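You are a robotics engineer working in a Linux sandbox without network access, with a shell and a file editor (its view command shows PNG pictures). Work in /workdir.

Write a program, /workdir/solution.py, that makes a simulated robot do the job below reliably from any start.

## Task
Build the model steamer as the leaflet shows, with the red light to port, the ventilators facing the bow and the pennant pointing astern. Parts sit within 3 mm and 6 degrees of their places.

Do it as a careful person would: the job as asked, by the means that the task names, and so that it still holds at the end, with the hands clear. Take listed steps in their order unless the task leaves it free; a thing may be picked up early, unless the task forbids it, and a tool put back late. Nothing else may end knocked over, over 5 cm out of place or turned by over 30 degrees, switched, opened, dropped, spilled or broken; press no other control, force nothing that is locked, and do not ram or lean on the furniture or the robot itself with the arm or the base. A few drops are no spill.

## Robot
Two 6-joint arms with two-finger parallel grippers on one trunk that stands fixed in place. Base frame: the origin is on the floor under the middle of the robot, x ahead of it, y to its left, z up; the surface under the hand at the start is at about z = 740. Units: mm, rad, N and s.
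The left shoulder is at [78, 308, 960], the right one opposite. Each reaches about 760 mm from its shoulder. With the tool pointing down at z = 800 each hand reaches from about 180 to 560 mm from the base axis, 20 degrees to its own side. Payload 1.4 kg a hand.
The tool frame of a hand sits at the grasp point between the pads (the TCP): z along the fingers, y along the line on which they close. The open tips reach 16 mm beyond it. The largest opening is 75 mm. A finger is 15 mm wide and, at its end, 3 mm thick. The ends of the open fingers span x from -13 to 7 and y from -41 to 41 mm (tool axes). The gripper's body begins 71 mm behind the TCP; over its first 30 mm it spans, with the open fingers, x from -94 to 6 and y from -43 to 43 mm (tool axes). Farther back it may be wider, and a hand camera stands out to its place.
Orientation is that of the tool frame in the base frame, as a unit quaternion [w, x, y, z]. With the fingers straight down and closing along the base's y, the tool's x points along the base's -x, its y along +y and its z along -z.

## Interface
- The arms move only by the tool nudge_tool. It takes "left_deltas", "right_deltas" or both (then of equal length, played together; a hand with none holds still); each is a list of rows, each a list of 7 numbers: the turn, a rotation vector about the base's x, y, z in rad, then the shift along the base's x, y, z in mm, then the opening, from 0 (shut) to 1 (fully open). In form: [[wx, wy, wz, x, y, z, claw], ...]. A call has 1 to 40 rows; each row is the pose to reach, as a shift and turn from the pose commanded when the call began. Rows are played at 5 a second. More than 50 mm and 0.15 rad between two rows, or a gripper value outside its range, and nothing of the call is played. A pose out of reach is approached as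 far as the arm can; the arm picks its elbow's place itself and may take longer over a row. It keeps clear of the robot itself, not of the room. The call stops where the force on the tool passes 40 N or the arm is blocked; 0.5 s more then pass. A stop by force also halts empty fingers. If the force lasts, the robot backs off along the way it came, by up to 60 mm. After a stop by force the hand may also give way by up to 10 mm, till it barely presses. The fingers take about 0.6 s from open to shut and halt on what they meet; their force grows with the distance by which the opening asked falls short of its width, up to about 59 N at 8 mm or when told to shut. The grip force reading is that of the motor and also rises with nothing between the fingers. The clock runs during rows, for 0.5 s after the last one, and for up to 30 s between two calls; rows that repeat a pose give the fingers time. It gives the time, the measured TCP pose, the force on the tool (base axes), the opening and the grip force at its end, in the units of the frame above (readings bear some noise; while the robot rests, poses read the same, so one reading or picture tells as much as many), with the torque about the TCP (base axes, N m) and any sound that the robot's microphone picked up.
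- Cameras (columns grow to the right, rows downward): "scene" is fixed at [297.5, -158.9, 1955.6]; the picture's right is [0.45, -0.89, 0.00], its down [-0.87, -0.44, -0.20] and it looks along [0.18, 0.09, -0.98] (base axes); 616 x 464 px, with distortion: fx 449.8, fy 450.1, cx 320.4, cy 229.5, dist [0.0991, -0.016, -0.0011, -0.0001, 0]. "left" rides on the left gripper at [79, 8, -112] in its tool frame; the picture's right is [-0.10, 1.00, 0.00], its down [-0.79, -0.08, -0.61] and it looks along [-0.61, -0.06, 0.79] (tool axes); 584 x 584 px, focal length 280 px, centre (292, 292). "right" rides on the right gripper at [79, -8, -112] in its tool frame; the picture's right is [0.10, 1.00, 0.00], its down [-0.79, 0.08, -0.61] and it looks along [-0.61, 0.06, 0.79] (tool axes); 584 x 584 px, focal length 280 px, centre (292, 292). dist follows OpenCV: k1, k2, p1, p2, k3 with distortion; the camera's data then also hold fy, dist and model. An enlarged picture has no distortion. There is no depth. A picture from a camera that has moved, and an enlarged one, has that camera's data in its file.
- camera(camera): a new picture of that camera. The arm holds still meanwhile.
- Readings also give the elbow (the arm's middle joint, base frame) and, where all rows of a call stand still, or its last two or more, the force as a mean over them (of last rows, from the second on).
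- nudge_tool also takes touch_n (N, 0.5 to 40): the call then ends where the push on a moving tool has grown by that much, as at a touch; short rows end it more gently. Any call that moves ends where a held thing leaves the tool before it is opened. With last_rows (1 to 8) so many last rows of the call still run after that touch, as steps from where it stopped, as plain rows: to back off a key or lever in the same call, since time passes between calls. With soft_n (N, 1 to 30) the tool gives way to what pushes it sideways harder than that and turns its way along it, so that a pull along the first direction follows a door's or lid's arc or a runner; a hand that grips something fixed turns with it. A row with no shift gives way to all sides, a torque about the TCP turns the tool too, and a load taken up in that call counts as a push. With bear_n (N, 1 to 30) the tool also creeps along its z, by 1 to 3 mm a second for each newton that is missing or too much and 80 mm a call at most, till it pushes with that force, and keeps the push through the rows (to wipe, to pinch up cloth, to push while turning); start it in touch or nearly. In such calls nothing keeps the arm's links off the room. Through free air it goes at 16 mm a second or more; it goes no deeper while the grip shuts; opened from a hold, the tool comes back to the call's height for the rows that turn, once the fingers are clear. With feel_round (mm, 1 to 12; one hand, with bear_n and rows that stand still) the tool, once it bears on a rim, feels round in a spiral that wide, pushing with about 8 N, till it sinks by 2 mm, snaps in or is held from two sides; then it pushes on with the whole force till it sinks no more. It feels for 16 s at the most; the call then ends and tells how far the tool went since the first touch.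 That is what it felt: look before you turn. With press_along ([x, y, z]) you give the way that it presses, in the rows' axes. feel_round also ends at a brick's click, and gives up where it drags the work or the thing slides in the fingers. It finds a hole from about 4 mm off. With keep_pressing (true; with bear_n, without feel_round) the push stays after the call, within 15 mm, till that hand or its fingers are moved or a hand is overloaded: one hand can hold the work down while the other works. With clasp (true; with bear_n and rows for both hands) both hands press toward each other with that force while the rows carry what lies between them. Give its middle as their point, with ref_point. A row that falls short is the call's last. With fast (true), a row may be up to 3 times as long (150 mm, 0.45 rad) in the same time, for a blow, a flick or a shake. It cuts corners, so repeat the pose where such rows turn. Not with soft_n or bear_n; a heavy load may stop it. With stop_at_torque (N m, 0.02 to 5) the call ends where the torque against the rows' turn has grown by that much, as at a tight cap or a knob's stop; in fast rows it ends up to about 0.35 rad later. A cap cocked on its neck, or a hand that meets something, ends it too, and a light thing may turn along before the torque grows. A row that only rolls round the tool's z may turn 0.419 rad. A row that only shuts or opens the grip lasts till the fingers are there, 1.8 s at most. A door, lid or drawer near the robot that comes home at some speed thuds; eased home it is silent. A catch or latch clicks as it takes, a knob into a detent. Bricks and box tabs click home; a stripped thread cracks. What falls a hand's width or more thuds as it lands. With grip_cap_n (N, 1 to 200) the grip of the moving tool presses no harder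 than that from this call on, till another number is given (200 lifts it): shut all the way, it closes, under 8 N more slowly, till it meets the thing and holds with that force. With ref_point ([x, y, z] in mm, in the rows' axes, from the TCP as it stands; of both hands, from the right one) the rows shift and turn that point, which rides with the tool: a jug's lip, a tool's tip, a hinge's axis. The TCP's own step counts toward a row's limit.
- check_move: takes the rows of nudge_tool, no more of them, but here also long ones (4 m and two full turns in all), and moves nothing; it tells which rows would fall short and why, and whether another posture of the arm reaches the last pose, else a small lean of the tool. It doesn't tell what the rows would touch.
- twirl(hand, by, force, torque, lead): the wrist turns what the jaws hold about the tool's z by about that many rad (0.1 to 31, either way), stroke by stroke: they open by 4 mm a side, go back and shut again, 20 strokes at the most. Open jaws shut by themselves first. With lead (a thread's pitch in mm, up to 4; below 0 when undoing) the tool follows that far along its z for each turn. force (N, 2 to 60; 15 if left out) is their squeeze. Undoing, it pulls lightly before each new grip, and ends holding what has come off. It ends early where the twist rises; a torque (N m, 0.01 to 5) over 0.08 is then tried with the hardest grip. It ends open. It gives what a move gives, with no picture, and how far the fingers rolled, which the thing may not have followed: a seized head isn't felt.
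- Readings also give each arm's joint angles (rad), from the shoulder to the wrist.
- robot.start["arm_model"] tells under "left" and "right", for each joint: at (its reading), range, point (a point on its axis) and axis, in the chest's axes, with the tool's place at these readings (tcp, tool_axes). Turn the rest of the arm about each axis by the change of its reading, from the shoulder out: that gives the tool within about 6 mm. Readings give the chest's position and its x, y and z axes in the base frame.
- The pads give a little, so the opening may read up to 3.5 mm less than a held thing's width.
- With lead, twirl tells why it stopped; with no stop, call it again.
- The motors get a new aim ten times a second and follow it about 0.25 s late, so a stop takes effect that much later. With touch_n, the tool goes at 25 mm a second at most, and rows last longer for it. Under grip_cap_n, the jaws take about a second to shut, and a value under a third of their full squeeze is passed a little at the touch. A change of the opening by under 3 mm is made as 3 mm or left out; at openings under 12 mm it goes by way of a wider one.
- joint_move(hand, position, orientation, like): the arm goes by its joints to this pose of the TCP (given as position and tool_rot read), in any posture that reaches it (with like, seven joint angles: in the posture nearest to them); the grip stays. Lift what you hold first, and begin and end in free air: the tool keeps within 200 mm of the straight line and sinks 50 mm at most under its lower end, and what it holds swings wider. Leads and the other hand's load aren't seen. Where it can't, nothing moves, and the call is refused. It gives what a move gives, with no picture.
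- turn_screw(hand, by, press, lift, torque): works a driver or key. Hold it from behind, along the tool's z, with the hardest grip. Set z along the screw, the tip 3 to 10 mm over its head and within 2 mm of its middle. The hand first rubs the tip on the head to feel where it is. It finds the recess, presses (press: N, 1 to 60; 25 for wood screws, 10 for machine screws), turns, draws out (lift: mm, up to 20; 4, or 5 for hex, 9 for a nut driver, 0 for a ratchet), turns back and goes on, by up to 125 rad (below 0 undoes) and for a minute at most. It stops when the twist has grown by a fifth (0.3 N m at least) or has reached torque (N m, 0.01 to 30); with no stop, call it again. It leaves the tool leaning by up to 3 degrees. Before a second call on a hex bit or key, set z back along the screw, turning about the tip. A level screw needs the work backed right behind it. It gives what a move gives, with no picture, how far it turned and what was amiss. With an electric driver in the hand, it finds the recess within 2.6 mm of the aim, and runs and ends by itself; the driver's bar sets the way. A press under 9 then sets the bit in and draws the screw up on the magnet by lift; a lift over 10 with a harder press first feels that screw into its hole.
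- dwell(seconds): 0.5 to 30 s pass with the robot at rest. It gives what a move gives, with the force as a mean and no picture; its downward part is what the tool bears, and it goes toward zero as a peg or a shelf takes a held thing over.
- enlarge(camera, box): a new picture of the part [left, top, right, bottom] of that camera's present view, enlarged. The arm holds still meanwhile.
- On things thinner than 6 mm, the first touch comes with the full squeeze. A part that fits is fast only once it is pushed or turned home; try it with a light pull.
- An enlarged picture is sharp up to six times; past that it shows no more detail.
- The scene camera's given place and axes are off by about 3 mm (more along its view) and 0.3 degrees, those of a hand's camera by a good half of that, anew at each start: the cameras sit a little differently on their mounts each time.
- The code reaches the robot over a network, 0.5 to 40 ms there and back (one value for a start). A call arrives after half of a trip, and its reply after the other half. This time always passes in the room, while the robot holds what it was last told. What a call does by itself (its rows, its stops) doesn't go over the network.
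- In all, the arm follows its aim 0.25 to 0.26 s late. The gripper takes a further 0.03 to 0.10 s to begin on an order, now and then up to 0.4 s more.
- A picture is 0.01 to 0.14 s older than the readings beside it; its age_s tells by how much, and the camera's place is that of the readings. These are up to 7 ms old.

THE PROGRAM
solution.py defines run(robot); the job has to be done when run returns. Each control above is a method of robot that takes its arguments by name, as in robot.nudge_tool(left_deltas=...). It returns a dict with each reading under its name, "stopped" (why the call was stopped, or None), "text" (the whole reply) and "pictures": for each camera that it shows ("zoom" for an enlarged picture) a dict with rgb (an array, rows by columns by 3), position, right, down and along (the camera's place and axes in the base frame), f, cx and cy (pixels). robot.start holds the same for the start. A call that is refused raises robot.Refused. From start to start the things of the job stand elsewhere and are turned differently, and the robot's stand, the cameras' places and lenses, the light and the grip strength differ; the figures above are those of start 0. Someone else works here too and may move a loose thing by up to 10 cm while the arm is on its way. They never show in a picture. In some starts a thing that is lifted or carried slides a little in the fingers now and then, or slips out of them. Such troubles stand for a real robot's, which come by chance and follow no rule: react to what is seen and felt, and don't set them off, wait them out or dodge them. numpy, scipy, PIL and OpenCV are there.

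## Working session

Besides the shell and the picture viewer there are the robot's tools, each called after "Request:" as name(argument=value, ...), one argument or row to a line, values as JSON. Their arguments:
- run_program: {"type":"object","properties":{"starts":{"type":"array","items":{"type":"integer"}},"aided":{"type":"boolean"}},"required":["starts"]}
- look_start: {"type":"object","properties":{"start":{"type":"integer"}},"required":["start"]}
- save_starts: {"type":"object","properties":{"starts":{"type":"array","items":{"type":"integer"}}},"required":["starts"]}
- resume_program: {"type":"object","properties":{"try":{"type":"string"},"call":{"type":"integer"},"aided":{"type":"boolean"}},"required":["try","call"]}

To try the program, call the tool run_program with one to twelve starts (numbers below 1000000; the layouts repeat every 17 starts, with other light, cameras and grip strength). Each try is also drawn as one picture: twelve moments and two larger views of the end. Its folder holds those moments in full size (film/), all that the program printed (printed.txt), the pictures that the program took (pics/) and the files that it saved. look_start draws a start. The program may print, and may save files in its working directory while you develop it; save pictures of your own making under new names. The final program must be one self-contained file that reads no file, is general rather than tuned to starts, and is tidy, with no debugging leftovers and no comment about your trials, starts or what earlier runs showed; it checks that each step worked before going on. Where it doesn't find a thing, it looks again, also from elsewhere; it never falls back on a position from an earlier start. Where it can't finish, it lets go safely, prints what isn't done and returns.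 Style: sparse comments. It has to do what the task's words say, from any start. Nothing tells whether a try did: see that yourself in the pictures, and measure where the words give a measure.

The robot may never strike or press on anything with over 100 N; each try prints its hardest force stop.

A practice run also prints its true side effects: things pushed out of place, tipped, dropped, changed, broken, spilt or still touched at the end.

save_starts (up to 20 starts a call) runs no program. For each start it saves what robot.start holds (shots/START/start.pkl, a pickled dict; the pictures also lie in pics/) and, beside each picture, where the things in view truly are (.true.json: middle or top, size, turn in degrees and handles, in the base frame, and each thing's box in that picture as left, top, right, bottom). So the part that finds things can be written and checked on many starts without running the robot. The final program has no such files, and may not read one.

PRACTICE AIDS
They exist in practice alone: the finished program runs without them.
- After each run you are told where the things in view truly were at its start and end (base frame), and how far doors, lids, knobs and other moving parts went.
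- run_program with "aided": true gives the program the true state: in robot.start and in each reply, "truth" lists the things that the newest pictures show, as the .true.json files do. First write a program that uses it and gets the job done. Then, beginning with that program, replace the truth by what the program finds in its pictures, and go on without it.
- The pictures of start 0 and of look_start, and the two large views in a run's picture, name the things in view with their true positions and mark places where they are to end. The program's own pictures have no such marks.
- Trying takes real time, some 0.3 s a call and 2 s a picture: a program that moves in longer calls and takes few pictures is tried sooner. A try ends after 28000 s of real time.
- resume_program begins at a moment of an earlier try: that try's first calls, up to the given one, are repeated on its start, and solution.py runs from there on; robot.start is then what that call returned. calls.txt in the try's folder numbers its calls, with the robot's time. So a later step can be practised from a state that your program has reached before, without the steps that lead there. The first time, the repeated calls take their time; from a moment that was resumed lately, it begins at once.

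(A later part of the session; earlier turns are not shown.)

```bash
cd /workdir; ls -la; wc -l src/*.py *.py
```

```text
total 256
drwxr-xr-x  8 agent agent  4096 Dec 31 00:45 .
drwxr-xr-x 22 root  root   4096 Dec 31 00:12 ..
-rw-r--r--  1 agent agent  3087 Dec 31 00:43 ba.py
-rw-r--r--  1 agent agent 16789 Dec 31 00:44 cal0.pkl
-rw-r--r--  1 agent agent 18878 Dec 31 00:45 cal1.pkl
-rw-r--r--  1 agent agent  2072 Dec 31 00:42 dev.py
-rw-r--r--  1 agent agent  1516 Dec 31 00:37 dry.py
-rw-r--r--  1 agent agent  1251 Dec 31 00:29 e1.py
-rw-r--r--  1 agent agent  1589 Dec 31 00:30 e2.py
-rw-r--r--  1 agent agent  2620 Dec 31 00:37 e3.py
-rw-r--r--  1 agent agent  1229 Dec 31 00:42 lib0.py
-rw-r--r--  1 agent agent 82721 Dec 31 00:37 log.pkl
-rw-r--r--  1 agent agent   620 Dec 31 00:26 mont.py
-rw-r--r--  1 agent agent  5454 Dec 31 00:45 par.json
drwxr-xr-x  2 agent agent  4096 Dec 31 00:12 pics
-rw-r--r--  1 agent agent  6380 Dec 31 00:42 pmodels.py
drwxr-xr-x 11 agent agent  4096 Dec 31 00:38 runs
drwxr-xr-x 19 agent agent  4096 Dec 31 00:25 shots
-rw-r--r--  1 agent agent  6705 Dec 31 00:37 solution.py
drwxr-xr-x  2 agent agent  4096 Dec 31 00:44 src
drwxr-xr-x  3 agent agent  4096 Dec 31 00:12 start0
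-rw-r--r--  1 agent agent   477 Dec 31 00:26 t1.py
-rw-r--r--  1 agent agent  1607 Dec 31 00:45 t10.py
-rw-r--r--  1 agent agent   546 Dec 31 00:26 t2.py
-rw-r--r--  1 agent agent   740 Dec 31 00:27 t3.py
-rw-r--r--  1 agent agent   435 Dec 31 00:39 t4.py
-rw-r--r--  1 agent agent  1720 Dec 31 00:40 t5.py
-rw-r--r--  1 agent agent   398 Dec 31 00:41 t6.py
-rw-r--r--  1 agent agent   283 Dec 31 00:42 t7.py
-rw-r--r--  1 agent agent  1150 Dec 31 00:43 t8.py
-rw-r--r--  1 agent agent  1684 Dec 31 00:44 t9.py
drwxr-xr-x  2 agent agent  4096 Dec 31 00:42 v
   85 src/a_math.py
   96 src/b_shape.py
  186 src/d_see.py
   85 src/k0.py
   49 ba.py
   42 dev.py
   31 dry.py
   24 e1.py
   31 e2.py
   31 e3.py
   29 lib0.py
   12 mont.py
   84 pmodels.py
  116 solution.py
   12 t1.py
   28 t10.py
   11 t2.py
   18 t3.py
   12 t4.py
   33 t5.py
    9 t6.py
    7 t7.py
   22 t8.py
   23 t9.py
 1076 total
```

```bash
cd /workdir; cat src/k0.py; cat src/a_math.py; cat src/b_shape.py
```

```text
import math, pickle
import cv2
import numpy as np
from scipy.spatial.transform import Rotation as Rot
np.set_printoptions(suppress=True,precision=2,linewidth=170)
SIDE={'right':1.0,'left':-1.0}
QMIN=np.array([-2.58,-1.535,0.25,-1.535,-1.535,-2.059])
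QMAX=np.array([2.58,2.059,3.054,1.535,1.535,2.059])
TIP=np.array([44.0,0,166.35])
def rx(a):
    c,s=math.cos(a),math.sin(a);return np.array([[1,0,0],[0,c,-s],[0,s,c]])
def ry(a):
    c,s=math.cos(a),math.sin(a);return np.array([[c,0,s],[0,1,0],[-s,0,c]])
def rz(a):
    c,s=math.cos(a),math.sin(a);return np.array([[c,-s,0],[s,c,0],[0,0,1]])
def pose(p=(0,0,0),R=None):
    T=np.eye(4);T[:3,3]=p
    if R is not None:T[:3,:3]=R
    return T
def inv(T):
    return pose(-T[:3,:3].T@T[:3,3],T[:3,:3].T)
def rotvec(R): return Rot.from_matrix(R).as_rotvec()
def rotmat(w): return cv2.Rodrigues(np.asarray(w,float))[0]
def fk(hand,q):
    A=rz(q[0]);R=A@ry(q[1]+q[2]+q[3])@rx(q[4])@rz(q[5])
    w=np.array([20.,0,0])+ry(q[1])@[0,0,264]+ry(q[1]+q[2])@[-60,0,245]+ry(q[1]+q[2]+q[3])@[0,0,74]
    return pose(np.array([60,-300*SIDE[hand],960])+A@w+R@TIP,R)
def ik(hand,T):
    R=T[:3,:3];w=T[:3,3]-R@TIP-[60,-300*SIDE[hand],960]
    a=math.atan2(w[1],w[0]);M=rz(-a)@R
    s=math.atan2(M[0,2],M[2,2])%(2*math.pi)
    b=-math.asin(max(-1,min(1,M[1,2])));r=math.atan2(M[1,0],M[1,1])
    x=math.hypot(w[0],w[1])-20-74*math.sin(s);z=w[2]-74*math.cos(s)
    l2=math.hypot(60,245);c=(x*x+z*z-264**2-l2*l2)/(2*264*l2)
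    if abs(c)>1:return None
    e=math.acos(c);q2=math.atan2(x,z)-math.atan2(l2*math.sin(e),264+l2*c);q3=e+math.atan2(60,245)
    q=np.array([a,q2,q3,s-q2-q3,b,r])
    return q if (q>=QMIN).all() and (q<=QMAX).all() else None
def tool(p,yaw=0,tilt=0,lean=0):
    return pose(p,rz(yaw)@ry(math.pi-tilt)@rx(lean))
def read_q(r,hand):
    j=r[hand+'_joint angles'];s=SIDE[hand]
    return np.array([s*j[0],j[1],j[3],j[4],s*(j[5]-math.pi/2),s*j[6]])
def read_T(r,hand):
    w,x,y,z=r[hand+'_tool_rot']
    return pose(r[hand+'_position'],Rot.from_quat([x,y,z,w]).as_matrix())
class Rig:
    def __init__(s,robot):
        s.robot=robot;s.r=robot.start;s.cmd={h:read_T(s.r,h) for h in SIDE};s.claw={h:1.0 for h in SIDE};s.log=[];s.np=0
    def rec(s,kind,r,**kw):
        if r.get('pictures'): s.np+=1
        s.log.append(dict(kind=kind,r={k:v for k,v in r.items() if k!='pictures'},pics=list(r.get('pictures',{})),cmd={h:T.copy() for h,T in s.cmd.items()},**kw))
    def play(s,hand,Ts,claw=None,**kw):
        if claw is not None:s.claw[hand]=claw
        C=s.cmd[hand]
        rows=[[*map(float,rotvec(T[:3,:3]@C[:3,:3].T)),*map(float,T[:3,3]-C[:3,3]),s.claw[hand]] for T in Ts]
        s.r=s.robot.nudge_tool(**{hand+'_deltas':rows},**kw)
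        s.cmd[hand]=Ts[-1].copy();s.rec('move',s.r,hand=hand)
        return s.r
    def move(s,hand,T,claw=None,step=30,hold=1,**kw):
        qa,qb=ik(hand,s.cmd[hand]),ik(hand,T)
        assert qb is not None,('no ik',hand,T[:3,3])
        C=s.cmd[hand]
        n=int(max(np.linalg.norm(T[:3,3]-C[:3,3])/step,np.linalg.norm(rotvec(T[:3,:3]@C[:3,:3].T))/0.1,np.abs(qa-qb).max()/0.08))+1
        Ts=[fk(hand,qa+(qb-qa)*(i+1)/n) for i in range(n)]+[T]*hold
        for i in range(0,len(Ts),40): s.play(hand,Ts[i:i+40],claw,**kw)
        return s.r
    def cam(s,c):
        r=s.robot.camera(camera=c);s.rec('cam',r,cam=c);return r['pictures'][c]
    def zoom(s,c,box):
        r=s.robot.enlarge(camera=c,box=[int(b) for b in box]);s.rec('zoom',r,cam=c);return r['pictures']['zoom']
    def save(s): pickle.dump(s.log,open('log.pkl','wb'))
def camT(p):
    R=np.array([p['right'],p['down'],p['along']],float).T
    u,_,v=np.linalg.svd(R)
    return pose(p['position'],u@v)
def proj(p,P):
    c=(np.asarray(P,float)-p['position'])@camT(p)[:3,:3]
    return np.stack([p['cx']+p['f']*c[...,0]/c[...,2],p['cy']+p['f']*c[...,1]/c[...,2]],-1)
def lookpose(g,hand,P,yaw,tilt,D,up=0.0):
    M=inv(read_T(g.robot.start,hand))@camT(g.robot.start['pictures'][hand])
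    T=tool([0,0,0],yaw,tilt);C=T@M
    v=C[:3,:3]@np.array([0,-math.sin(up),math.cos(up)])
    T[:3,3]=np.array(P)-v*D-C[:3,3]
    return T
"""Builds the model steamer: finds the parts by fitting their shapes to pictures, then sets them by sight."""
import itertools
import math

import cv2
import numpy as np
from scipy.spatial import ConvexHull
from scipy.spatial.transform import Rotation

# ---------------------------------------------------------------- poses

DEG = math.pi / 180
UP = np.array([0.0, 0.0, 1.0])
norm = np.linalg.norm


def rx(a):
    c, s = math.cos(a), math.sin(a)
    return np.array([[1, 0, 0], [0, c, -s], [0, s, c]])


def ry(a):
    c, s = math.cos(a), math.sin(a)
    return np.array([[c, 0, s], [0, 1, 0], [-s, 0, c]])


def rz(a):
    c, s = math.cos(a), math.sin(a)
    return np.array([[c, -s, 0], [s, c, 0], [0, 0, 1]])


def rotmat(w):
    return cv2.Rodrigues(np.array(w, float))[0]


def rotvec(R):
    return Rotation.from_matrix(R).as_rotvec()


def pose(p=(0, 0, 0), R=None):
    T = np.eye(4)
    T[:3, 3] = p
    if R is not None:
        T[:3, :3] = R
    return T


def inv(T):
    return pose(-T[:3, :3].T @ T[:3, 3], T[:3, :3].T)


def apply(T, P):
    return np.asarray(P, float) @ T[:3, :3].T + T[:3, 3]


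def shifted(T, d):
    return pose(T[:3, 3] + d, T[:3, :3])


def twist(x, pivot):
    """The motion that turns by x[:3] about the pivot and shifts by x[3:]."""
    R = rotmat(x[:3])
    return pose(pivot - R @ pivot + x[3:], R)


def gap(A, B):
    """Turn and shift, in the outer axes, that take pose A to pose B."""
    return np.r_[rotvec(B[:3, :3] @ A[:3, :3].T), B[:3, 3] - A[:3, 3]]


def unit(v):
    return v / max(norm(v), 1e-9)


def wrap(a):
    return (a + math.pi) % (2 * math.pi) - math.pi


def yaw_of(T):
    return math.atan2(T[1, 0], T[0, 0])


def tilt_of(T):
    return math.acos(max(-1.0, min(1.0, T[2, 2])))


# ---------------------------------------------------------------- shapes made of convex solids


def box(x0, x1, y0, y1, z0, z1):
    return np.array(list(itertools.product((x0, x1), (y0, y1), (z0, z1))), float)


def block(lx, ly, z0, z1, x=0.0, y=0.0):
    return box(x - lx / 2, x + lx / 2, y - ly / 2, y + ly / 2, z0, z1)


def lathe(profile, x=0.0, y=0.0, n=32):
    a = np.arange(n) * 2 * math.pi / n
    return np.array([(x + r * math.cos(t), y + r * math.sin(t), z) for r, z in profile for t in a])


def rod(r, z0, z1, x=0.0, y=0.0, n=32):
    return lathe([(r, z0), (r, z1)], x, y, n)


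def mirrored(rows):
    return np.array([(x, s * y, z) for x, y, z in rows for s in (1, -1)], float)


class Shape:
    """Convex solids (points, colour), with samples along their edges and on their faces."""

    def __init__(self, solids, step=1.0):
        self.solids = [np.asarray(points, float) for points, _ in solids]
        self.points = np.vstack(self.solids)
        self.low, self.high = self.points.min(0), self.points.max(0)
        self.centre = (self.low + self.high) / 2
        self.radius = norm(self.points - self.centre, axis=1).max()
        hulls = [ConvexHull(points) for points in self.solids]
        self.planes = [np.unique(h.equations.round(5), axis=0) for h in hulls]
        self.boxes = np.array([(points.min(0), points.max(0)) for points in self.solids])
        rng = np.random.default_rng(0)
        edges, faces, first = [], [], 0
        for k, (hull, (points, colour)) in enumerate(zip(hulls, solids)):
            normals = hull.equations[:, :3]
            for i, corners in enumerate(hull.simplices):
                for c, j in enumerate(hull.neighbors[i]):
                    if j > i and normals[i] @ normals[j] < 0.99999:
                        a, b = np.delete(corners, c)
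                        length = norm(points[a] - points[b])
                        n = max(1, round(length / step))
                        edges += [(first + a, first + b, (m + 0.5) / n, length / n, *normals[i], *normals[j])
                                  for m in range(n) if length > 0.3]
                tri = points[corners]
                area = norm(np.cross(tri[1] - tri[0], tri[2] - tri[0])) / 2
                n = int(area / (2 * step) ** 2 + rng.random())
                faces += [(*p, *normals[i], k) for p in rng.dirichlet((1, 1, 1), n) @ tri]
            first += len(points)
        edges, faces = rng.permutation(np.array(edges)), rng.permutation(np.array(faces))
        self.ends, self.share, self.length = edges[:, :2].astype(int), edges[:, 2:3], edges[:, 3]
        self.n1, self.n2 = edges[:, 4:7], edges[:, 7:10]
        a, b = self.points[self.ends[:, 0]], self.points[self.ends[:, 1]]
        self.edge, self.along = a + (b - a) * self.share, (b - a) / norm(b - a, axis=1)[:, None]
        self.crease = (self.n1 * self.n2).sum(1) < math.cos(33 * DEG)
        faces = faces[self.distance(faces[:, :3] + 0.06 * faces[:, 3:6]) > 0.03]
        self.skin, self.skin_normal = faces[:, :3], faces[:, 3:6]
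        self.skin_colour = np.array([solids[int(k)][1] for k in faces[:, 6]])

    def distance(self, P, reach=10.0):
        """About how far points lie outside the shape, up to reach."""
        out = np.full(len(P), float(reach))
        for planes, (low, high) in zip(self.planes, self.boxes):
            near = np.flatnonzero(((P > low - reach) & (P < high + reach)).all(1))
            if len(near):
                Q = P[near]
                boxed = norm(np.maximum(np.maximum(low - Q, Q - high), 0), axis=1)
                d = (Q @ planes[:, :3].T + planes[:, 3]).max(1)
                out[near] = np.minimum(out[near], np.where(d > 0, np.maximum(d, boxed), d))
        return out

    def hides(self, eye, P, margin=0.0):
        """Which points the shape hides from the eye."""
        hidden = np.zeros(len(P), bool)
        rays = P - eye
        reach = norm(rays, axis=1)
        rays = rays / reach[:, None]
        middles = self.boxes.mean(1) - eye
        radii = norm(self.boxes[:, 1] - self.boxes[:, 0], axis=1) / 2 + margin
        ahead = rays @ middles.T
        close = ((middles ** 2).sum(1) - ahead ** 2 < radii ** 2) & (ahead - radii < reach[:, None])
        for k in np.flatnonzero(close.any(0)):
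            i, planes = np.flatnonzero(close[:, k] & ~hidden), self.planes[k]
            slope = rays[i] @ planes[:, :3].T
            slope[np.abs(slope) < 1e-9] = 1e-9
            t = (margin - planes[:, :3] @ eye - planes[:, 3]) / slope
            enter = np.where(slope < 0, t, 0).max(1)
            leave = np.where(slope > 0, t, np.inf).min(1)
            hidden[i] = enter < np.minimum(leave - 0.05, reach[i] - 0.4)
        return hidden
```

```bash
cd /workdir; cat src/d_see.py; cat pmodels.py; cat par.json; cat dev.py
```

```text
# ---------------------------------------------------------------- fitting shapes to pictures


class Picture:
    """One picture; T is where its camera is believed to be."""

    def __init__(self, data, T=None):
        u, _, v = np.linalg.svd(np.array([data['right'], data['down'], data['along']], float).T)
        self.read = pose(data['position'], u @ v)
        self.T = self.read if T is None else T
        self.f, self.c = float(data['f']), np.array([data['cx'], data['cy']], float) - 0.5
        rgb = np.ascontiguousarray(data['rgb'][..., :3])
        if np.any(data.get('dist', 0)):
            K = np.array([[self.f, 0, self.c[0]], [0, data.get('fy', self.f), self.c[1]], [0, 0, 1]])
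            plain = K.copy()
            plain[1, 1] = self.f
            rgb = cv2.undistort(rgb, K, np.array(data['dist'], float), None, plain)
        self.rgb = cv2.GaussianBlur(rgb.astype(np.float32), (0, 0), 0.7)
        self.size = np.array(rgb.shape[1::-1])
        self.maps = {}

    def project(self, P):
        Q = (np.asarray(P, float) - self.T[:3, 3]) @ self.T[:3, :3]
        depth = np.maximum(Q[..., 2:], 1e-3)
        return Q[..., :2] / depth * self.f + self.c, depth[..., 0]

    def inside(self, uv, border=3):
        return ((uv >= border) & (uv <= self.size - 1 - border)).all(-1)

    def rays(self, uv):
        uv = np.asarray(uv, float)
        return np.concatenate([(uv - self.c) / self.f, np.ones(uv.shape[:-1] + (1,))], -1) @ self.T[:3, :3].T

    def on_level(self, uv, z):
        d = self.rays(uv)
        return self.T[:3, 3] + d * (z - self.T[2, 3]) / np.minimum(d[..., 2:], -1e-6)

    def sample(self, uv, image=None):
        uv = np.asarray(uv, np.float32)
        flat = uv.reshape(len(uv), -1, 2)
        image = self.rgb if image is None else image
        out = cv2.remap(image, flat[..., 0], flat[..., 1], cv2.INTER_LINEAR, borderMode=cv2.BORDER_REPLICATE)
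        return out.reshape(uv.shape[:-1] + image.shape[2:])


def unhidden(eye, P, bodies):
    """Bodies are (shape, pose, margin)."""
    seen = np.ones(len(P), bool)
    for shape, T, margin in bodies:
        i = np.flatnonzero(seen)
        if len(i):
            back = inv(T)
            seen[i] = ~shape.hides(apply(back, eye), apply(back, P[i]), margin)
    return seen


def outline(pic, shape, T, blockers=(), spacing=3.0, most=500):
    """The shape's edge samples that show in a picture: index, point, pixel, normal in the picture, depth."""
    eye = pic.T[:3, 3]
    sight = apply(inv(T), eye) - shape.edge
    reach = norm(sight, axis=1)
    a, b = (sight * shape.n1).sum(1) / reach, (sight * shape.n2).sum(1) / reach
    i = np.flatnonzero(((a > 0) != (b > 0)) | (shape.crease & (np.minimum(a, b) > 0.1)))
    P = apply(T, shape.edge[i])
    uv, depth = pic.project(P)
    run = pic.project(P + 0.1 * shape.along[i] @ T[:3, :3].T)[0] - uv
    scale = norm(run, axis=1) + 1e-9
    keep = pic.inside(uv) & (depth > 30)
    wanted = scale * 10 * shape.length[i] / spacing
    wanted *= min(1.0, most / max(np.minimum(wanted, 1)[keep].sum(), 1))
    keep = np.flatnonzero(keep & (i / len(shape.edge) < wanted))
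    keep = keep[unhidden(eye, P[keep], [(shape, T, 0.0), *blockers])]
    normal = run[keep][:, ::-1] * (1, -1) / scale[keep, None]
    return i[keep], P[keep], uv[keep], normal, depth[keep]


def find_edges(pic, uv, normal, reach):
    """How far along each normal the likeliest edge lies, and how clear it is (0 to 1)."""
    r = int(math.ceil(reach)) + 2
    steps = np.arange(-r, r + 1.0)
    side = normal[:, ::-1] * (1, -1)
    grid = (uv[:, None, None] + steps[:, None, None] * normal[:, None, None]
            + np.array([-1.5, 0, 1.5])[:, None] * side[:, None, None])
    line = pic.sample(grid).mean(2)
    level = (line[:, 2:] + line[:, :-2]).mean(2) / 2
    slope = norm(line[:, 2:] - line[:, :-2], axis=2) / np.sqrt(level + 30)
    left, mid, right = slope[:, :-2], slope[:, 1:-1], slope[:, 2:]
    clear = np.clip((mid - 0.35) / 1.3, 0, 1) * ((mid >= left) & (mid > right))
    k = (clear * mid ** 0.3 * np.exp(-0.5 * (steps[2:-2] / (0.6 * reach)) ** 2)).argmax(1)
    n = np.arange(len(uv))
    left, mid, right = left[n, k], mid[n, k], right[n, k]
    return steps[2:-2][k] + 0.5 * (left - right) / np.minimum(left - 2 * mid + right, -1e-6), clear[n, k]


def edge_gradient(pic, uv, normal, depth):
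    """Pixels along the normal for each mm that a point moves."""
    g = np.c_[normal * pic.f, -(normal * (uv - pic.c)).sum(1)] / depth[:, None]
    return g @ pic.T[:3, :3].T


class Fit:
    def __init__(self, move, info, support, count):
        self.move, self.info, self.support, self.count = move, info, support, count


def align(pics, bodies, pivot, prior, blockers=(), reaches=(8, 5, 3, 2, 2), start=None, most=400):
    """The common motion about a pivot that lays the bodies' (shape, pose) edges on those of the pictures."""
    x = np.zeros(6) if start is None else np.array(start, float)
    info, support, count = np.zeros((6, 6)), 0.0, 0
    for reach in reaches:
        move = twist(x, pivot)
        moved = [(shape, move @ T, 0.0) for shape, T in bodies]
        rows = []
        for pic in pics:
            for k, (shape, T, _) in enumerate(moved):
                _, P, uv, normal, depth = outline(pic, shape, T, [*moved[:k], *moved[k + 1:], *blockers], most=most)
                if len(P):
                    off, clear = find_edges(pic, uv, normal, reach)
                    g = edge_gradient(pic, uv, normal, depth)
                    noise = np.hypot(0.15 + 0.12 * reach, 0.05 * pic.f / depth)
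                    rows.append(np.c_[np.cross(P - pivot - x[3:], g), g, off, clear, noise])
        if not rows:
            return Fit(move, info, 0.0, 0)
        rows = np.vstack(rows)
        J, off, clear, noise = rows[:, :6], rows[:, 6], rows[:, 7], rows[:, 8]
        step = np.zeros(6)
        for width in (4.0, 3.0, 2.0, 1.5, 1.5):
            w = 0.25 * clear / noise ** 2 / (1 + ((off - J @ step) / (width * noise)) ** 2) ** 2
            info = J.T @ (J * w[:, None])
            step = np.linalg.solve(info + prior, J.T @ (w * off) - prior @ x)
        x = np.r_[rotvec(rotmat(step[:3]) @ rotmat(x[:3])), x[3:] + step[3:]]
        support = float((clear * np.exp(-0.5 * ((off - J @ step) / (1.5 * noise)) ** 2)).mean())
        count = len(off)
    return Fit(twist(x, pivot), info, support, count)


def spread(turn, shift, R=np.eye(3)):
    """The weight of a belief with these deviations (degrees, mm) along the axes R."""
    W = np.zeros((6, 6))
    W[:3, :3] = R @ np.diag(1 / (np.broadcast_to(turn, 3) * DEG) ** 2) @ R.T
    W[3:, 3:] = R @ np.diag(1 / np.broadcast_to(shift, 3).astype(float) ** 2) @ R.T
    return W


def edge_maps(pic, slack):
    """For eight directions of the normal: how much of such an edge lies within slack pixels."""
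    if slack not in pic.maps:
        gx, gy = (cv2.Sobel(pic.rgb, cv2.CV_32F, *d, scale=0.25) for d in ((1, 0), (0, 1)))
        xx, yy, xy = (gx * gx).sum(2), (gy * gy).sum(2), (gx * gy).sum(2)
        clear = np.clip((np.sqrt((xx + yy) / (pic.rgb.mean(2) + 30)) - 0.5) / 1.8, 0, 1)
        angle = np.arctan2(2 * xy, xx - yy)
        disc = cv2.getStructuringElement(cv2.MORPH_ELLIPSE, (slack | 1, slack | 1))
        maps = []
        for k in range(8):
            m = clear * np.clip((np.cos(angle - k * math.pi / 4) - 0.55) / 0.35, 0, 1)
            m = cv2.GaussianBlur(cv2.dilate(m, disc), (0, 0), 0.4 * slack)
            maps.append(m - 0.6 * cv2.blur(m, (10 * slack + 1,) * 2))
        pic.maps[slack] = np.array(maps)
    return pic.maps[slack]


def direction_bins(normal):
    return np.round(np.arctan2(normal[:, 1], normal[:, 0]) / (math.pi / 8)).astype(int) % 8


def best_turns(pic, bodies, pivot, blockers, span, keep=4):
    """Turns of the bodies about a pivot, within span degrees, that match the picture best."""
    found = [outline(pic, s, T, [*[(*b, 0.0) for b in bodies if b[1] is not T], *blockers], 6.0, 200) for s, T in bodies]
    P, bins = np.vstack([f[1] for f in found]), direction_bins(np.vstack([f[3] for f in found]))
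    if len(P) < 20:
        return [np.zeros(3)]
    steps = np.linspace(-span, span, 15) * DEG
    turns = np.array(list(itertools.product(steps, repeat=3)))
    maps = edge_maps(pic, 5)
    scores = []
    for some in np.array_split(turns, 15):
        uv = pic.project((P - pivot) @ Rotation.from_rotvec(some).as_matrix().transpose(0, 2, 1) + pivot)[0]
        u, v = np.clip(uv + 0.5, 0, pic.size - 1).astype(int).transpose(2, 0, 1)
        scores.append((maps[bins, v, u] * pic.inside(uv)).sum(1))
    best = []
    for i in np.argsort(-np.concatenate(scores))[:300]:
        if len(best) < keep and all(norm(turns[i] - t) > 2.5 * DEG for t in best):
            best.append(turns[i])
    return best

# parametric models for calibration
from types import SimpleNamespace as NS
def peg(x,y,z,r,h,c=1.5,ch=None,n=20):
    ch=c if ch is None else ch
    return (lathe([(r,z),(r,z+h-ch),(r-c,z+h)],x,y,n),'peg')
def disc(r,z,x=0,y=0): return (rod(r,z-.1,z+.1,x,y,24),'dark')
PAR={};MOD={}
def model(step,**p):
    def f(fn): PAR[fn.__name__]=p;MOD[fn.__name__]=(fn,step);return fn
    return f
HX=[-218,-212,-200,-185,-160,-130,60,100,130,160,185,205]
@model(2.0,dz=81.,xs=-220.,xb=220.,**{f'w{i}':w for i,w in enumerate([11.,21,32,40.5,47.5,50,50,48,43,34,22.5,11])},band=4.,h1=-208.,h2=-148.,h3=145.,r1=3.2,r2=5.1,ca=-118.,cf=108.,cl=27.,cw=39.,chh=5.,pa=-33.,pf=27.,pr=2.8,ph=38.,pc=1.5,sx=-178.,sy=12.,sr=2.5,sh=9.,bx=178.,br=3.,bh=10.,stl=318.,stw=90.,sth=12.,stx=0.,mx0=-377.,mx1=377.,my0=-264.5,my1=61.,rx0=212.,rx1=350.,ry0=-255.,ry1=-225.,rh=20.,inset=1.)
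def room(p):
    W=[getattr(p,f'w{i}') for i in range(12)];z=p.dz
    ring=lambda z,k:[(p.xs+k,0.01,z)]+[(x,w-k,z) for x,w in zip(HX,W)]+[(p.xb-k,0.01,z)]
    return [(mirrored(ring(z,0)+ring(z-p.band,0.01)),'wood'),
      disc(p.r1,z,p.h1),disc(p.r2,z,p.h2),disc(p.r2,z,p.h3),
      (block(p.cl,p.cw,z,z+p.chh,p.ca),'brown'),(block(p.cl,p.cw,z,z+p.chh,p.cf),'brown'),
      peg(p.pa,0,z,p.pr,p.ph,p.pc),peg(p.pf,0,z,p.pr,p.ph,p.pc),peg(p.sx,p.sy,z,p.sr,p.sh,1.2),peg(p.sx,-p.sy,z,p.sr,p.sh,1.2),peg(p.bx,0,z,p.br,p.bh),
      (block(p.stl,p.stw,0,p.sth,p.stx),'dark'),(box(p.mx0,p.mx1,p.my0,p.my1,-1,0),'mat'),(box(p.rx0,p.rx1,p.ry0,p.ry1,0,p.rh),'wood')]
def belly():
    W=[11.,21,32,40.5,47.5,50,50,48,43,34,22.5,11]
    return [(mirrored([(-219,0.01,76),(219,0.01,76),(216,0.01,52),(-213,0.01,52)]+[(x,w-.6,76) for x,w in zip(HX,W)]+[(x*.98,w*.97,52) for x,w in zip(HX,W)]+[(-170,10,22),(185,2,22),(-120,30,24),(100,30,24)]),'dark')]
def decal(x0,x1,y0,y1,z0,z1,c='dark'): return (box(x0,x1,y0,y1,z0,z1),c)
@model(1.5,l=150.,w=56.,h=28.,hx=30.,hr=3.3,wp=20.,ww=11.,w0=12.,w1=22.)
def saloon(p):
    return [(block(p.l,p.w,0,p.h),'white'),disc(p.hr,p.h,p.hx),disc(p.hr,p.h,-p.hx)]+[(block(p.ww,.4,p.w0,p.w1,k*p.wp,s*p.w/2),'dark') for k in range(-3,4) for s in(1,-1)]
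@model(1.5,l=170.,w=98.,t=6.,c0=-65.,c1=38.,cw=26.,ch=20.,fx=18.,fr=6.,fh=16.,s0=-50.,sp=18.,sl=12.,sw=16.,b0=-60.,b1=-32.,by=38.,br=2.3,bh=7.,vx=23.,vy=38.,vr=3.3,vh=10.,lx=73.,ly=41.,lr=2.8,lh=9.,wx=64.,wy=12.,wr=2.8,wh=10.)
def deck(p):
    o=[(block(p.l,p.w,0,p.t),'brown'),(box(p.c0,p.c1,-p.cw/2,p.cw/2,p.t,p.ch),'white'),peg(p.fx,0,p.ch,p.fr,p.fh)]
    o+=[(block(p.sl,p.sw,p.ch-.1,p.ch+.2,p.s0+k*p.sp),'dark') for k in range(3)]
    for s in(1,-1): o+=[peg(p.b0,s*p.by,p.t,p.br,p.bh,1),peg(p.b1,s*p.by,p.t,p.br,p.bh,1),peg(p.vx,s*p.vy,p.t,p.vr,p.vh),peg(p.lx,s*p.ly,p.t,p.lr,p.lh,1.2),peg(p.wx,s*p.wy,p.t,p.wr,p.wh,1.2)]
    return o
@model(.7,l=30.,w=44.,h=27.,t=29.,pr=2.8,ph=9.,w0=15.,w1=24.,wp=13.5,ww=10.,wl=20.)
def wheelhouse(p):
    return [(block(p.l,p.w,0,p.h),'orange'),(block(p.l,p.w,p.h,p.t),'white'),peg(0,0,p.t,p.pr,p.ph,1.2)]+[(block(.4,p.ww,p.w0,p.w1,s*p.l/2,k*p.wp),'dark') for k in(-1,0,1) for s in(1,-1)]+[(block(p.wl,.4,p.w0,p.w1,0,s*p.w/2),'dark') for s in(1,-1)]
@model(.7,l=28.,w=44.,h=20.5,t=22.,pr=3.,pz=12.)
def cabin(p):
    return [(block(p.l,p.w,0,p.h),'white'),(block(p.l,p.w,p.h,p.t),'grey')]+[(rod(p.pr,s*p.w/2-.2,s*p.w/2+.2,0,p.pz,20)[:,[0,2,1]],'dark') for s in(1,-1)]
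@model(.7,l=34.,w=46.,h=16.,bx=8.,bw=2.4,bl=45.)
def hatch(p):
    return [(block(p.l,p.w,0,p.h),'grey')]+[(block(p.bw,p.bl,p.h-.1,p.h+.3,s*p.bx),'dark') for s in(1,-1)]
@model(.8,r=13.,h=68.,z0=38.,z1=42.,z2=52.,z3=56.)
def funnel(p):
    z=[0,p.z0,p.z1,p.z2,p.z3,p.h]
    return [(rod(p.r,a,b),c) for a,b,c in zip(z,z[1:],('dark','white','red','white','dark'))]
@model(.4,r=7.5,z0=12.,r1=6.8,z1=15.5,r2=5.,z2=18.2,r3=2.5,z3=19.7,h=20.)
def binnacle(p):
    return [(lathe([(p.r,0),(p.r,p.z0),(p.r1,p.z1),(p.r2,p.z2),(p.r3,p.z3),(.5,p.h)]),'brass')]
@model(.4,r0=8.5,z0=4.,r1=7.2,z1=9.,r2=8.,z2=14.,r=11.,h=19.)
def capstan(p):
    return [(lathe([(p.r0,0),(p.r0,p.z0),(p.r1,p.z1),(p.r1-.5,p.z2)]),'blue'),(rod(p.r,p.z2,p.h),'blue')]
@model(.4,r=6.5,z0=3.,z1=14.,r1=3.,h=19.)
def light(p):
    return [(rod(p.r,0,p.z0),'brass'),(lathe([(p.r,p.z0),(p.r,p.z1),(p.r1,p.h)]),'red')]
@model(.4,r=9.,h=16.,hr=3.8)
def barrel(p):
    return [(rod(p.r,0,p.h),'white'),(rod(p.hr,-.1,p.h+.1),'dark')]
@model(.5,r=6.,h=32.,cz=35.,x0=-7.,r0=2.5,x1=-5.,r1=5.8,x2=0.,r2=8.,x3=8.,r3=9.,mr=7.7,pitch=0.)
def vent(p):
    T=pose((0,0,p.cz),ry(math.pi/2-p.pitch/20))
    return [(rod(p.r,0,p.h),'yellow'),(apply(T,lathe([(p.r0,p.x0),(p.r1,p.x1),(p.r2,p.x2),(p.r3,p.x3)])),'yellow'),(apply(T,rod(p.mr,p.x3-.1,p.x3+.2)),'red')]
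BX=[0,10,19,26,30.5]
@model(.7,bl=44.,bw=12.,bh=8.,l=33.,g=19.,top=22.,tip=21.,**{f'w{i}':w for i,w in enumerate([10.,9.5,7.8,5.2,2.6])},mid=.85,mz=13.,ml=31.,low=.45,lz=8.,ll=26.)
def boat(p):
    W=[getattr(p,f'w{i}') for i in range(5)]
    ring=lambda z,k,l:[(s*x*l/33,w*k,z) for x,w in zip(BX+[33],W+[.3]) for s in(1,-1)]
    return [(block(p.bl,p.bw,0,p.bh),'brown'),(mirrored(ring(p.g,1,p.l)+ring(p.mz,p.mid,p.ml)+ring(p.lz,p.low,p.ll)),'white'),
       (mirrored(ring(p.g,1,p.l)+[(s*10,.5,p.top) for s in(1,-1)]+[(s*(p.l-2.5),.3,p.tip) for s in(1,-1)]),'orange')]
@model(.8,r=4.6,z0=113.,z1=116.,cr=7.,tr=3.3,h=153.)
def foremast(p):
    return [(lathe([(p.r-1.5,0),(p.r,1.5),(p.r,p.z0)]),'yellow'),(rod(p.cr,p.z0,p.z1),'yellow'),(lathe([(p.tr,p.z1),(p.tr,p.h-1.5),(p.tr-1.5,p.h)]),'yellow')]
@model(.8,r=4.8,z0=104.,tr=2.8,h=145.)
def mainmast(p):
    return [(lathe([(p.r-1.5,0),(p.r,1.5),(p.r,p.z0)]),'orange'),(lathe([(p.r,p.z0),(p.tr,p.h)]),'dark')]
@model(.6,r=2.8,h=74.,z0=52.,z1=72.,zt=62.,l=34.,t=.5)
def flag(p):
    return [(lathe([(p.r-1,0),(p.r,1),(p.r,p.h)]),'white'),(mirrored([(p.r,p.t,p.z0),(p.r,p.t,p.z1),(p.l,p.t,p.zt)]),'red')]
@model(1.5,x1=6.,x0=-4.,zt=16.,tt=3.,y0=0.,zk=-6.,xk1=6.5,xk0=-22.,tk=9.,yk=0.,zb=-66.,xb1=7.,xb0=-62.,zb0=-50.,tb=32.,yb=1.5,tb0=32.)
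def finger(p):
    knee=[(p.xk1,p.yk,p.zk),(p.xk0,p.yk,p.zk),(p.xk1,p.tk,p.zk),(p.xk0,p.tk,p.zk)]
    return [(np.array([(p.x1,p.y0,p.zt),(p.x0,p.y0,p.zt),(p.x1,p.tt,p.zt),(p.x0,p.tt,p.zt)]+knee),'dark'),
      (np.array(knee+[(p.xb1,p.yb,p.zb),(p.xb1,p.tb,p.zb),(p.xb0,p.yb,p.zb0),(p.xb0,p.tb0,p.zb0),(p.xb0,p.yb,p.zb),(p.xb0,p.tb0,p.zb)]),'dark')]
def body(): return [(box(-94,7,-50,50,-101,-62),'dark'),(rod(30,-170,-101,-44),'dark')]
{"room": {"dz": 84.59508528830688, "xs": -220.26496548513163, "xb": 220.0067798508081, "w0": 11.043484745333746, "w1": 20.870494043879134, "w2": 31.564976090962787, "w3": 39.67263084731479, "w4": 47.215960075166784, "w5": 50.09469480303616, "w6": 50.101584746688204, "w7": 47.99231607101991, "w8": 42.52604746139234, "w9": 33.02926877926773, "w10": 21.628986897984053, "w11": 10.107467056797782, "band": 6.389805676410454, "h1": -208.19171153895317, "h2": -148.12423709900105, "h3": 144.8600032795018, "r1": 2.9485357377013974, "r2": 4.908738656719517, "ca": -118.20088548709832, "cf": 107.8851832159655, "cl": 27.12045166372254, "cw": 37.991330681019534, "chh": 6.587358544795893, "pa": -34.90582113508411, "pf": 25.103609380049747, "pr": 2.793835594821524, "ph": 39.232208386290765, "pc": 0.9568817649122626, "sx": -178.04859102870677, "sy": 11.794985509928274, "sr": 2.342998826012141, "sh": 8.44497884362915, "bx": 177.8734258132954, "br": 1.9738602631407667, "bh": 11.664646162942015, "stl": 317.21202537669257, "stw": 88.21399231981101, "sth": 11.536650837180987, "stx": 0.1928958575459054, "mx0": -378.7605028869526, "mx1": 378.9993659844969, "my0": -264.07867255651564, "my1": 63.70464813906932, "rx0": 209.85217755032767, "rx1": 350.14553507061515, "ry0": -255.1190711036974, "ry1": -224.89661784498625, "rh": 19.934741983965818, "inset": 1.0}, "saloon":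 {"l": 150.0, "w": 56.0, "h": 28.0, "hx": 29.97823250136235, "hr": 3.036104651064927, "wp": 19.99138075433992, "ww": 9.68047601481791, "w0": 12.259396061352032, "w1": 20.83451019029065}, "deck": {"l": 170.0, "w": 98.0, "t": 4.724186997190885, "c0": -66.10527706950988, "c1": 36.03308000142559, "cw": 26.000453484416685, "ch": 19.713052411883954, "fx": 13.995342953552061, "fr": 4.980515036749844, "fh": 16.10067283422503, "s0": -52.10553041211668, "sp": 18.02083201673119, "sl": 11.680597051274631, "sw": 15.759790378257957, "b0": -61.02866597306145, "b1": -32.97346596682731, "by": 38.04301220259712, "br": 2.0425802298319407, "bh": 7.138314971605763, "vx": 21.987216976510588, "vy": 38.06268116283239, "vr": 3.1037426887585675, "vh": 10.042820181949608, "lx": 72.03100669186625, "ly": 41.05502608446048, "lr": 2.5800034499908873, "lh": 8.036219089752839, "wx": 63.00995744736871, "wy": 12.01507528171614, "wr": 2.6128155362131666, "wh": 10.01047502025131}, "wheelhouse": {"l": 29.768575732237604, "w": 43.75733445380855, "h": 28.011744733840896, "t": 29.9777975047749, "pr": 2.9032367016328555, "ph": 7.85725836289619, "w0": 14.678902609274347, "w1": 24.07292630303014, "wp": 13.02319417344222, "ww": 10.113185224922347, "wl": 18.2104268678838}, "cabin": {"l": 27.923727782283137, "w": 43.78561003453068, "h": 20.111150561990467, "t": 21.937338579613655, "pr": 2.8081692501379885, "pz": 11.594573235579825}, "hatch": {"l": 33.945957067688134, "w": 45.87199007420715, "h": 15.714463779361836, "bx": 8.015396955057016, "bw": 2.078211718205121, "bl": 44.97375716280342}, "funnel": {"r": 12.894211571509265, "h": 67.89284288238849, "z0": 35.70824466883244, "z1": 41.04181404057935, "z2": 50.72645159565206, "z3": 56.066318439351654}, "binnacle": {"r": 7.4120896937589436, "z0": 12.714652393616788, "r1":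 6.079106063569971, "z1": 17.78838835658071, "r2": 4.075281051586209, "z2": 19.923131815049118, "r3": 2.692183998157361, "z3": 19.589465235336196, "h": 20.0}, "capstan": {"r0": 8.936834159510443, "z0": 3.1029472922717902, "r1": 6.9100889491911985, "z1": 9.0, "r2": 8.0, "z2": 14.07425935834239, "r": 11.024905596622325, "h": 18.92428171768435}, "light": {"r": 6.447167729278495, "z0": 2.9450882635808906, "z1": 14.917009617932893, "r1": 3.042912349927744, "h": 18.9988536450417}, "barrel": {"r": 9.039265138681426, "h": 15.907974254042093, "hr": 3.6070064670044606}, "vent": {"r": 6.314697779345998, "h": 31.233443674931426, "cz": 35.07332936942081, "x0": -6.938980747707921, "r0": 2.71240000891343, "x1": -7.101249833293128, "r1": 3.0885303921453153, "x2": -1.5471150615383706, "r2": 7.733973055018775, "x3": 7.986318594279883, "r3": 8.945455641506037, "mr": 8.900415586254818, "pitch": -0.3439280899457163}, "boat": {"bl": 41.719250872067526, "bw": 12.79108881159201, "bh": 9.293628420395104, "l": 32.961275303002225, "g": 18.825432132969134, "top": 24.54487491254854, "tip": 20.912025872100703, "w0": 10.087350077483322, "w1": 9.459833188756079, "w2": 7.7928350987849715, "w3": 5.382352379431532, "w4": 2.9764115165840215, "mid": 0.9190443186076711, "mz": 12.64643900780648, "ml": 31.255903663283007, "low": 0.5656818306755512, "lz": 7.792419254499745, "ll": 26.46843890361673}, "foremast": {"r": 5.113115608715947, "z0": 107.85526265629746, "z1": 107.88810271813769, "cr": 7.059065787059103, "tr": 3.5829062943298524, "h": 152.86972794941406}, "mainmast": {"r": 4.7933288756920565, "z0": 99.60738892295156, "tr": 2.9150405752753263, "h": 144.8405867959063}, "flag": {"r": 3.139124401331986, "h": 74.43598454684786, "z0": 57.26705632614209, "z1": 77.43575221766899, "zt": 68.25593859855586, "l": 35.59521629594907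, "t": 0.011888664546186931}, "finger": {"x1": 6.71325128019281, "x0": -5.161887371048835, "zt": 16.0, "tt": 2.8584141624384687, "y0": 0.014149398530454, "zk": -2.6114687039347158, "xk1": 7.180490789914528, "xk0": -20.220847707404268, "tk": 4.432493023262198, "yk": 0.045615318656671885, "zb": -60.457182192839774, "xb1": 9.142030016242064, "xb0": -60.939582341291135, "zb0": -50.16930412581672, "tb": 25.28335879737567, "yb": 2.8564397215533197, "tb0": 28.576167528817525}}import sys,json,pickle,glob,os,time
import numpy as np
np.set_printoptions(suppress=True,precision=2,linewidth=190)
for f in ('src/a_math.py','src/b_shape.py','src/d_see.py','pmodels.py'): exec(compile(open(f).read(),f,'exec'))
from lib0 import loadrun
from mont import mont
def loadpic(f):
    d=json.load(open(f.replace('.png','.json')));d['rgb']=cv2.imread(f)[...,::-1]
    p=Picture(d);p.file=f;return p
def build(n,p=None):
    return Shape(MOD[n][0](NS(**(p or PAR[n]))),MOD[n][1])
def draw(pic,bodies,blockers=(),flip=True,scale=1,label=None):
    im=(255*(np.clip(pic.rgb[...,::-1],0,255)/255.)**.75).astype('u1').copy()
    if scale!=1: im=cv2.resize(im,None,fx=scale,fy=scale,interpolation=cv2.INTER_CUBIC)
    bs=[(b[0],b[1],0.0) for b in bodies]
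    for k,(s,T,_) in enumerate(bs):
        _,P,uv,n,d=outline(pic,s,T,[*bs[:k],*bs[k+1:],*blockers],spacing=4/scale,most=2500)
        for u in uv: cv2.circle(im,tuple(np.round(((u+.5)*scale-.5)*16).astype(int)),12,(255,0,255),-1,cv2.LINE_AA,4)
    if flip: im=im[::-1,::-1].copy()
    if label: cv2.putText(im,label,(5,22),0,.7,(0,255,255),2)
    return im
def read_T(r,hand):
    w,x,y,z=r[hand+'_tool_rot']
    return pose(r[hand+'_position'],Rotation.from_quat([x,y,z,w]).as_matrix())
def looks(run):
    """group pictures by camera pose"""
    out=[]
    for e in loadrun(run):
        if 'file' not in e: continue
        p=loadpic(e['file'])
        for o in out[::-1][:3]:
            if o.cam==e['cam'] and np.abs(o.pics[0].read-p.read).max()<.3 and np.abs(o.pics[0].read-p.read)[:3,:3].max()<.002:
                o.pics.append(p);break
        else:
            o=NS(cam=e['cam'],pics=[p],r=e['r'],cmd=e['cmd'],run=run,name=None);out.append(o)
        if 'name' in e:o.name=e['name']
    return out
if os.path.exists('par.json'):
    for k,v in json.load(open('par.json')).items(): PAR[k].update({a:b for a,b in v.items() if a in PAR[k]})
MIR=np.diag([1.,-1,1,1])
def grip_bodies(T,width,F,Bd,margin=0.):
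    return [(F,T@pose((0,width/2,0)),margin),(F,T@MIR@pose((0,width/2,0)),margin),(Bd,T,margin)]
```

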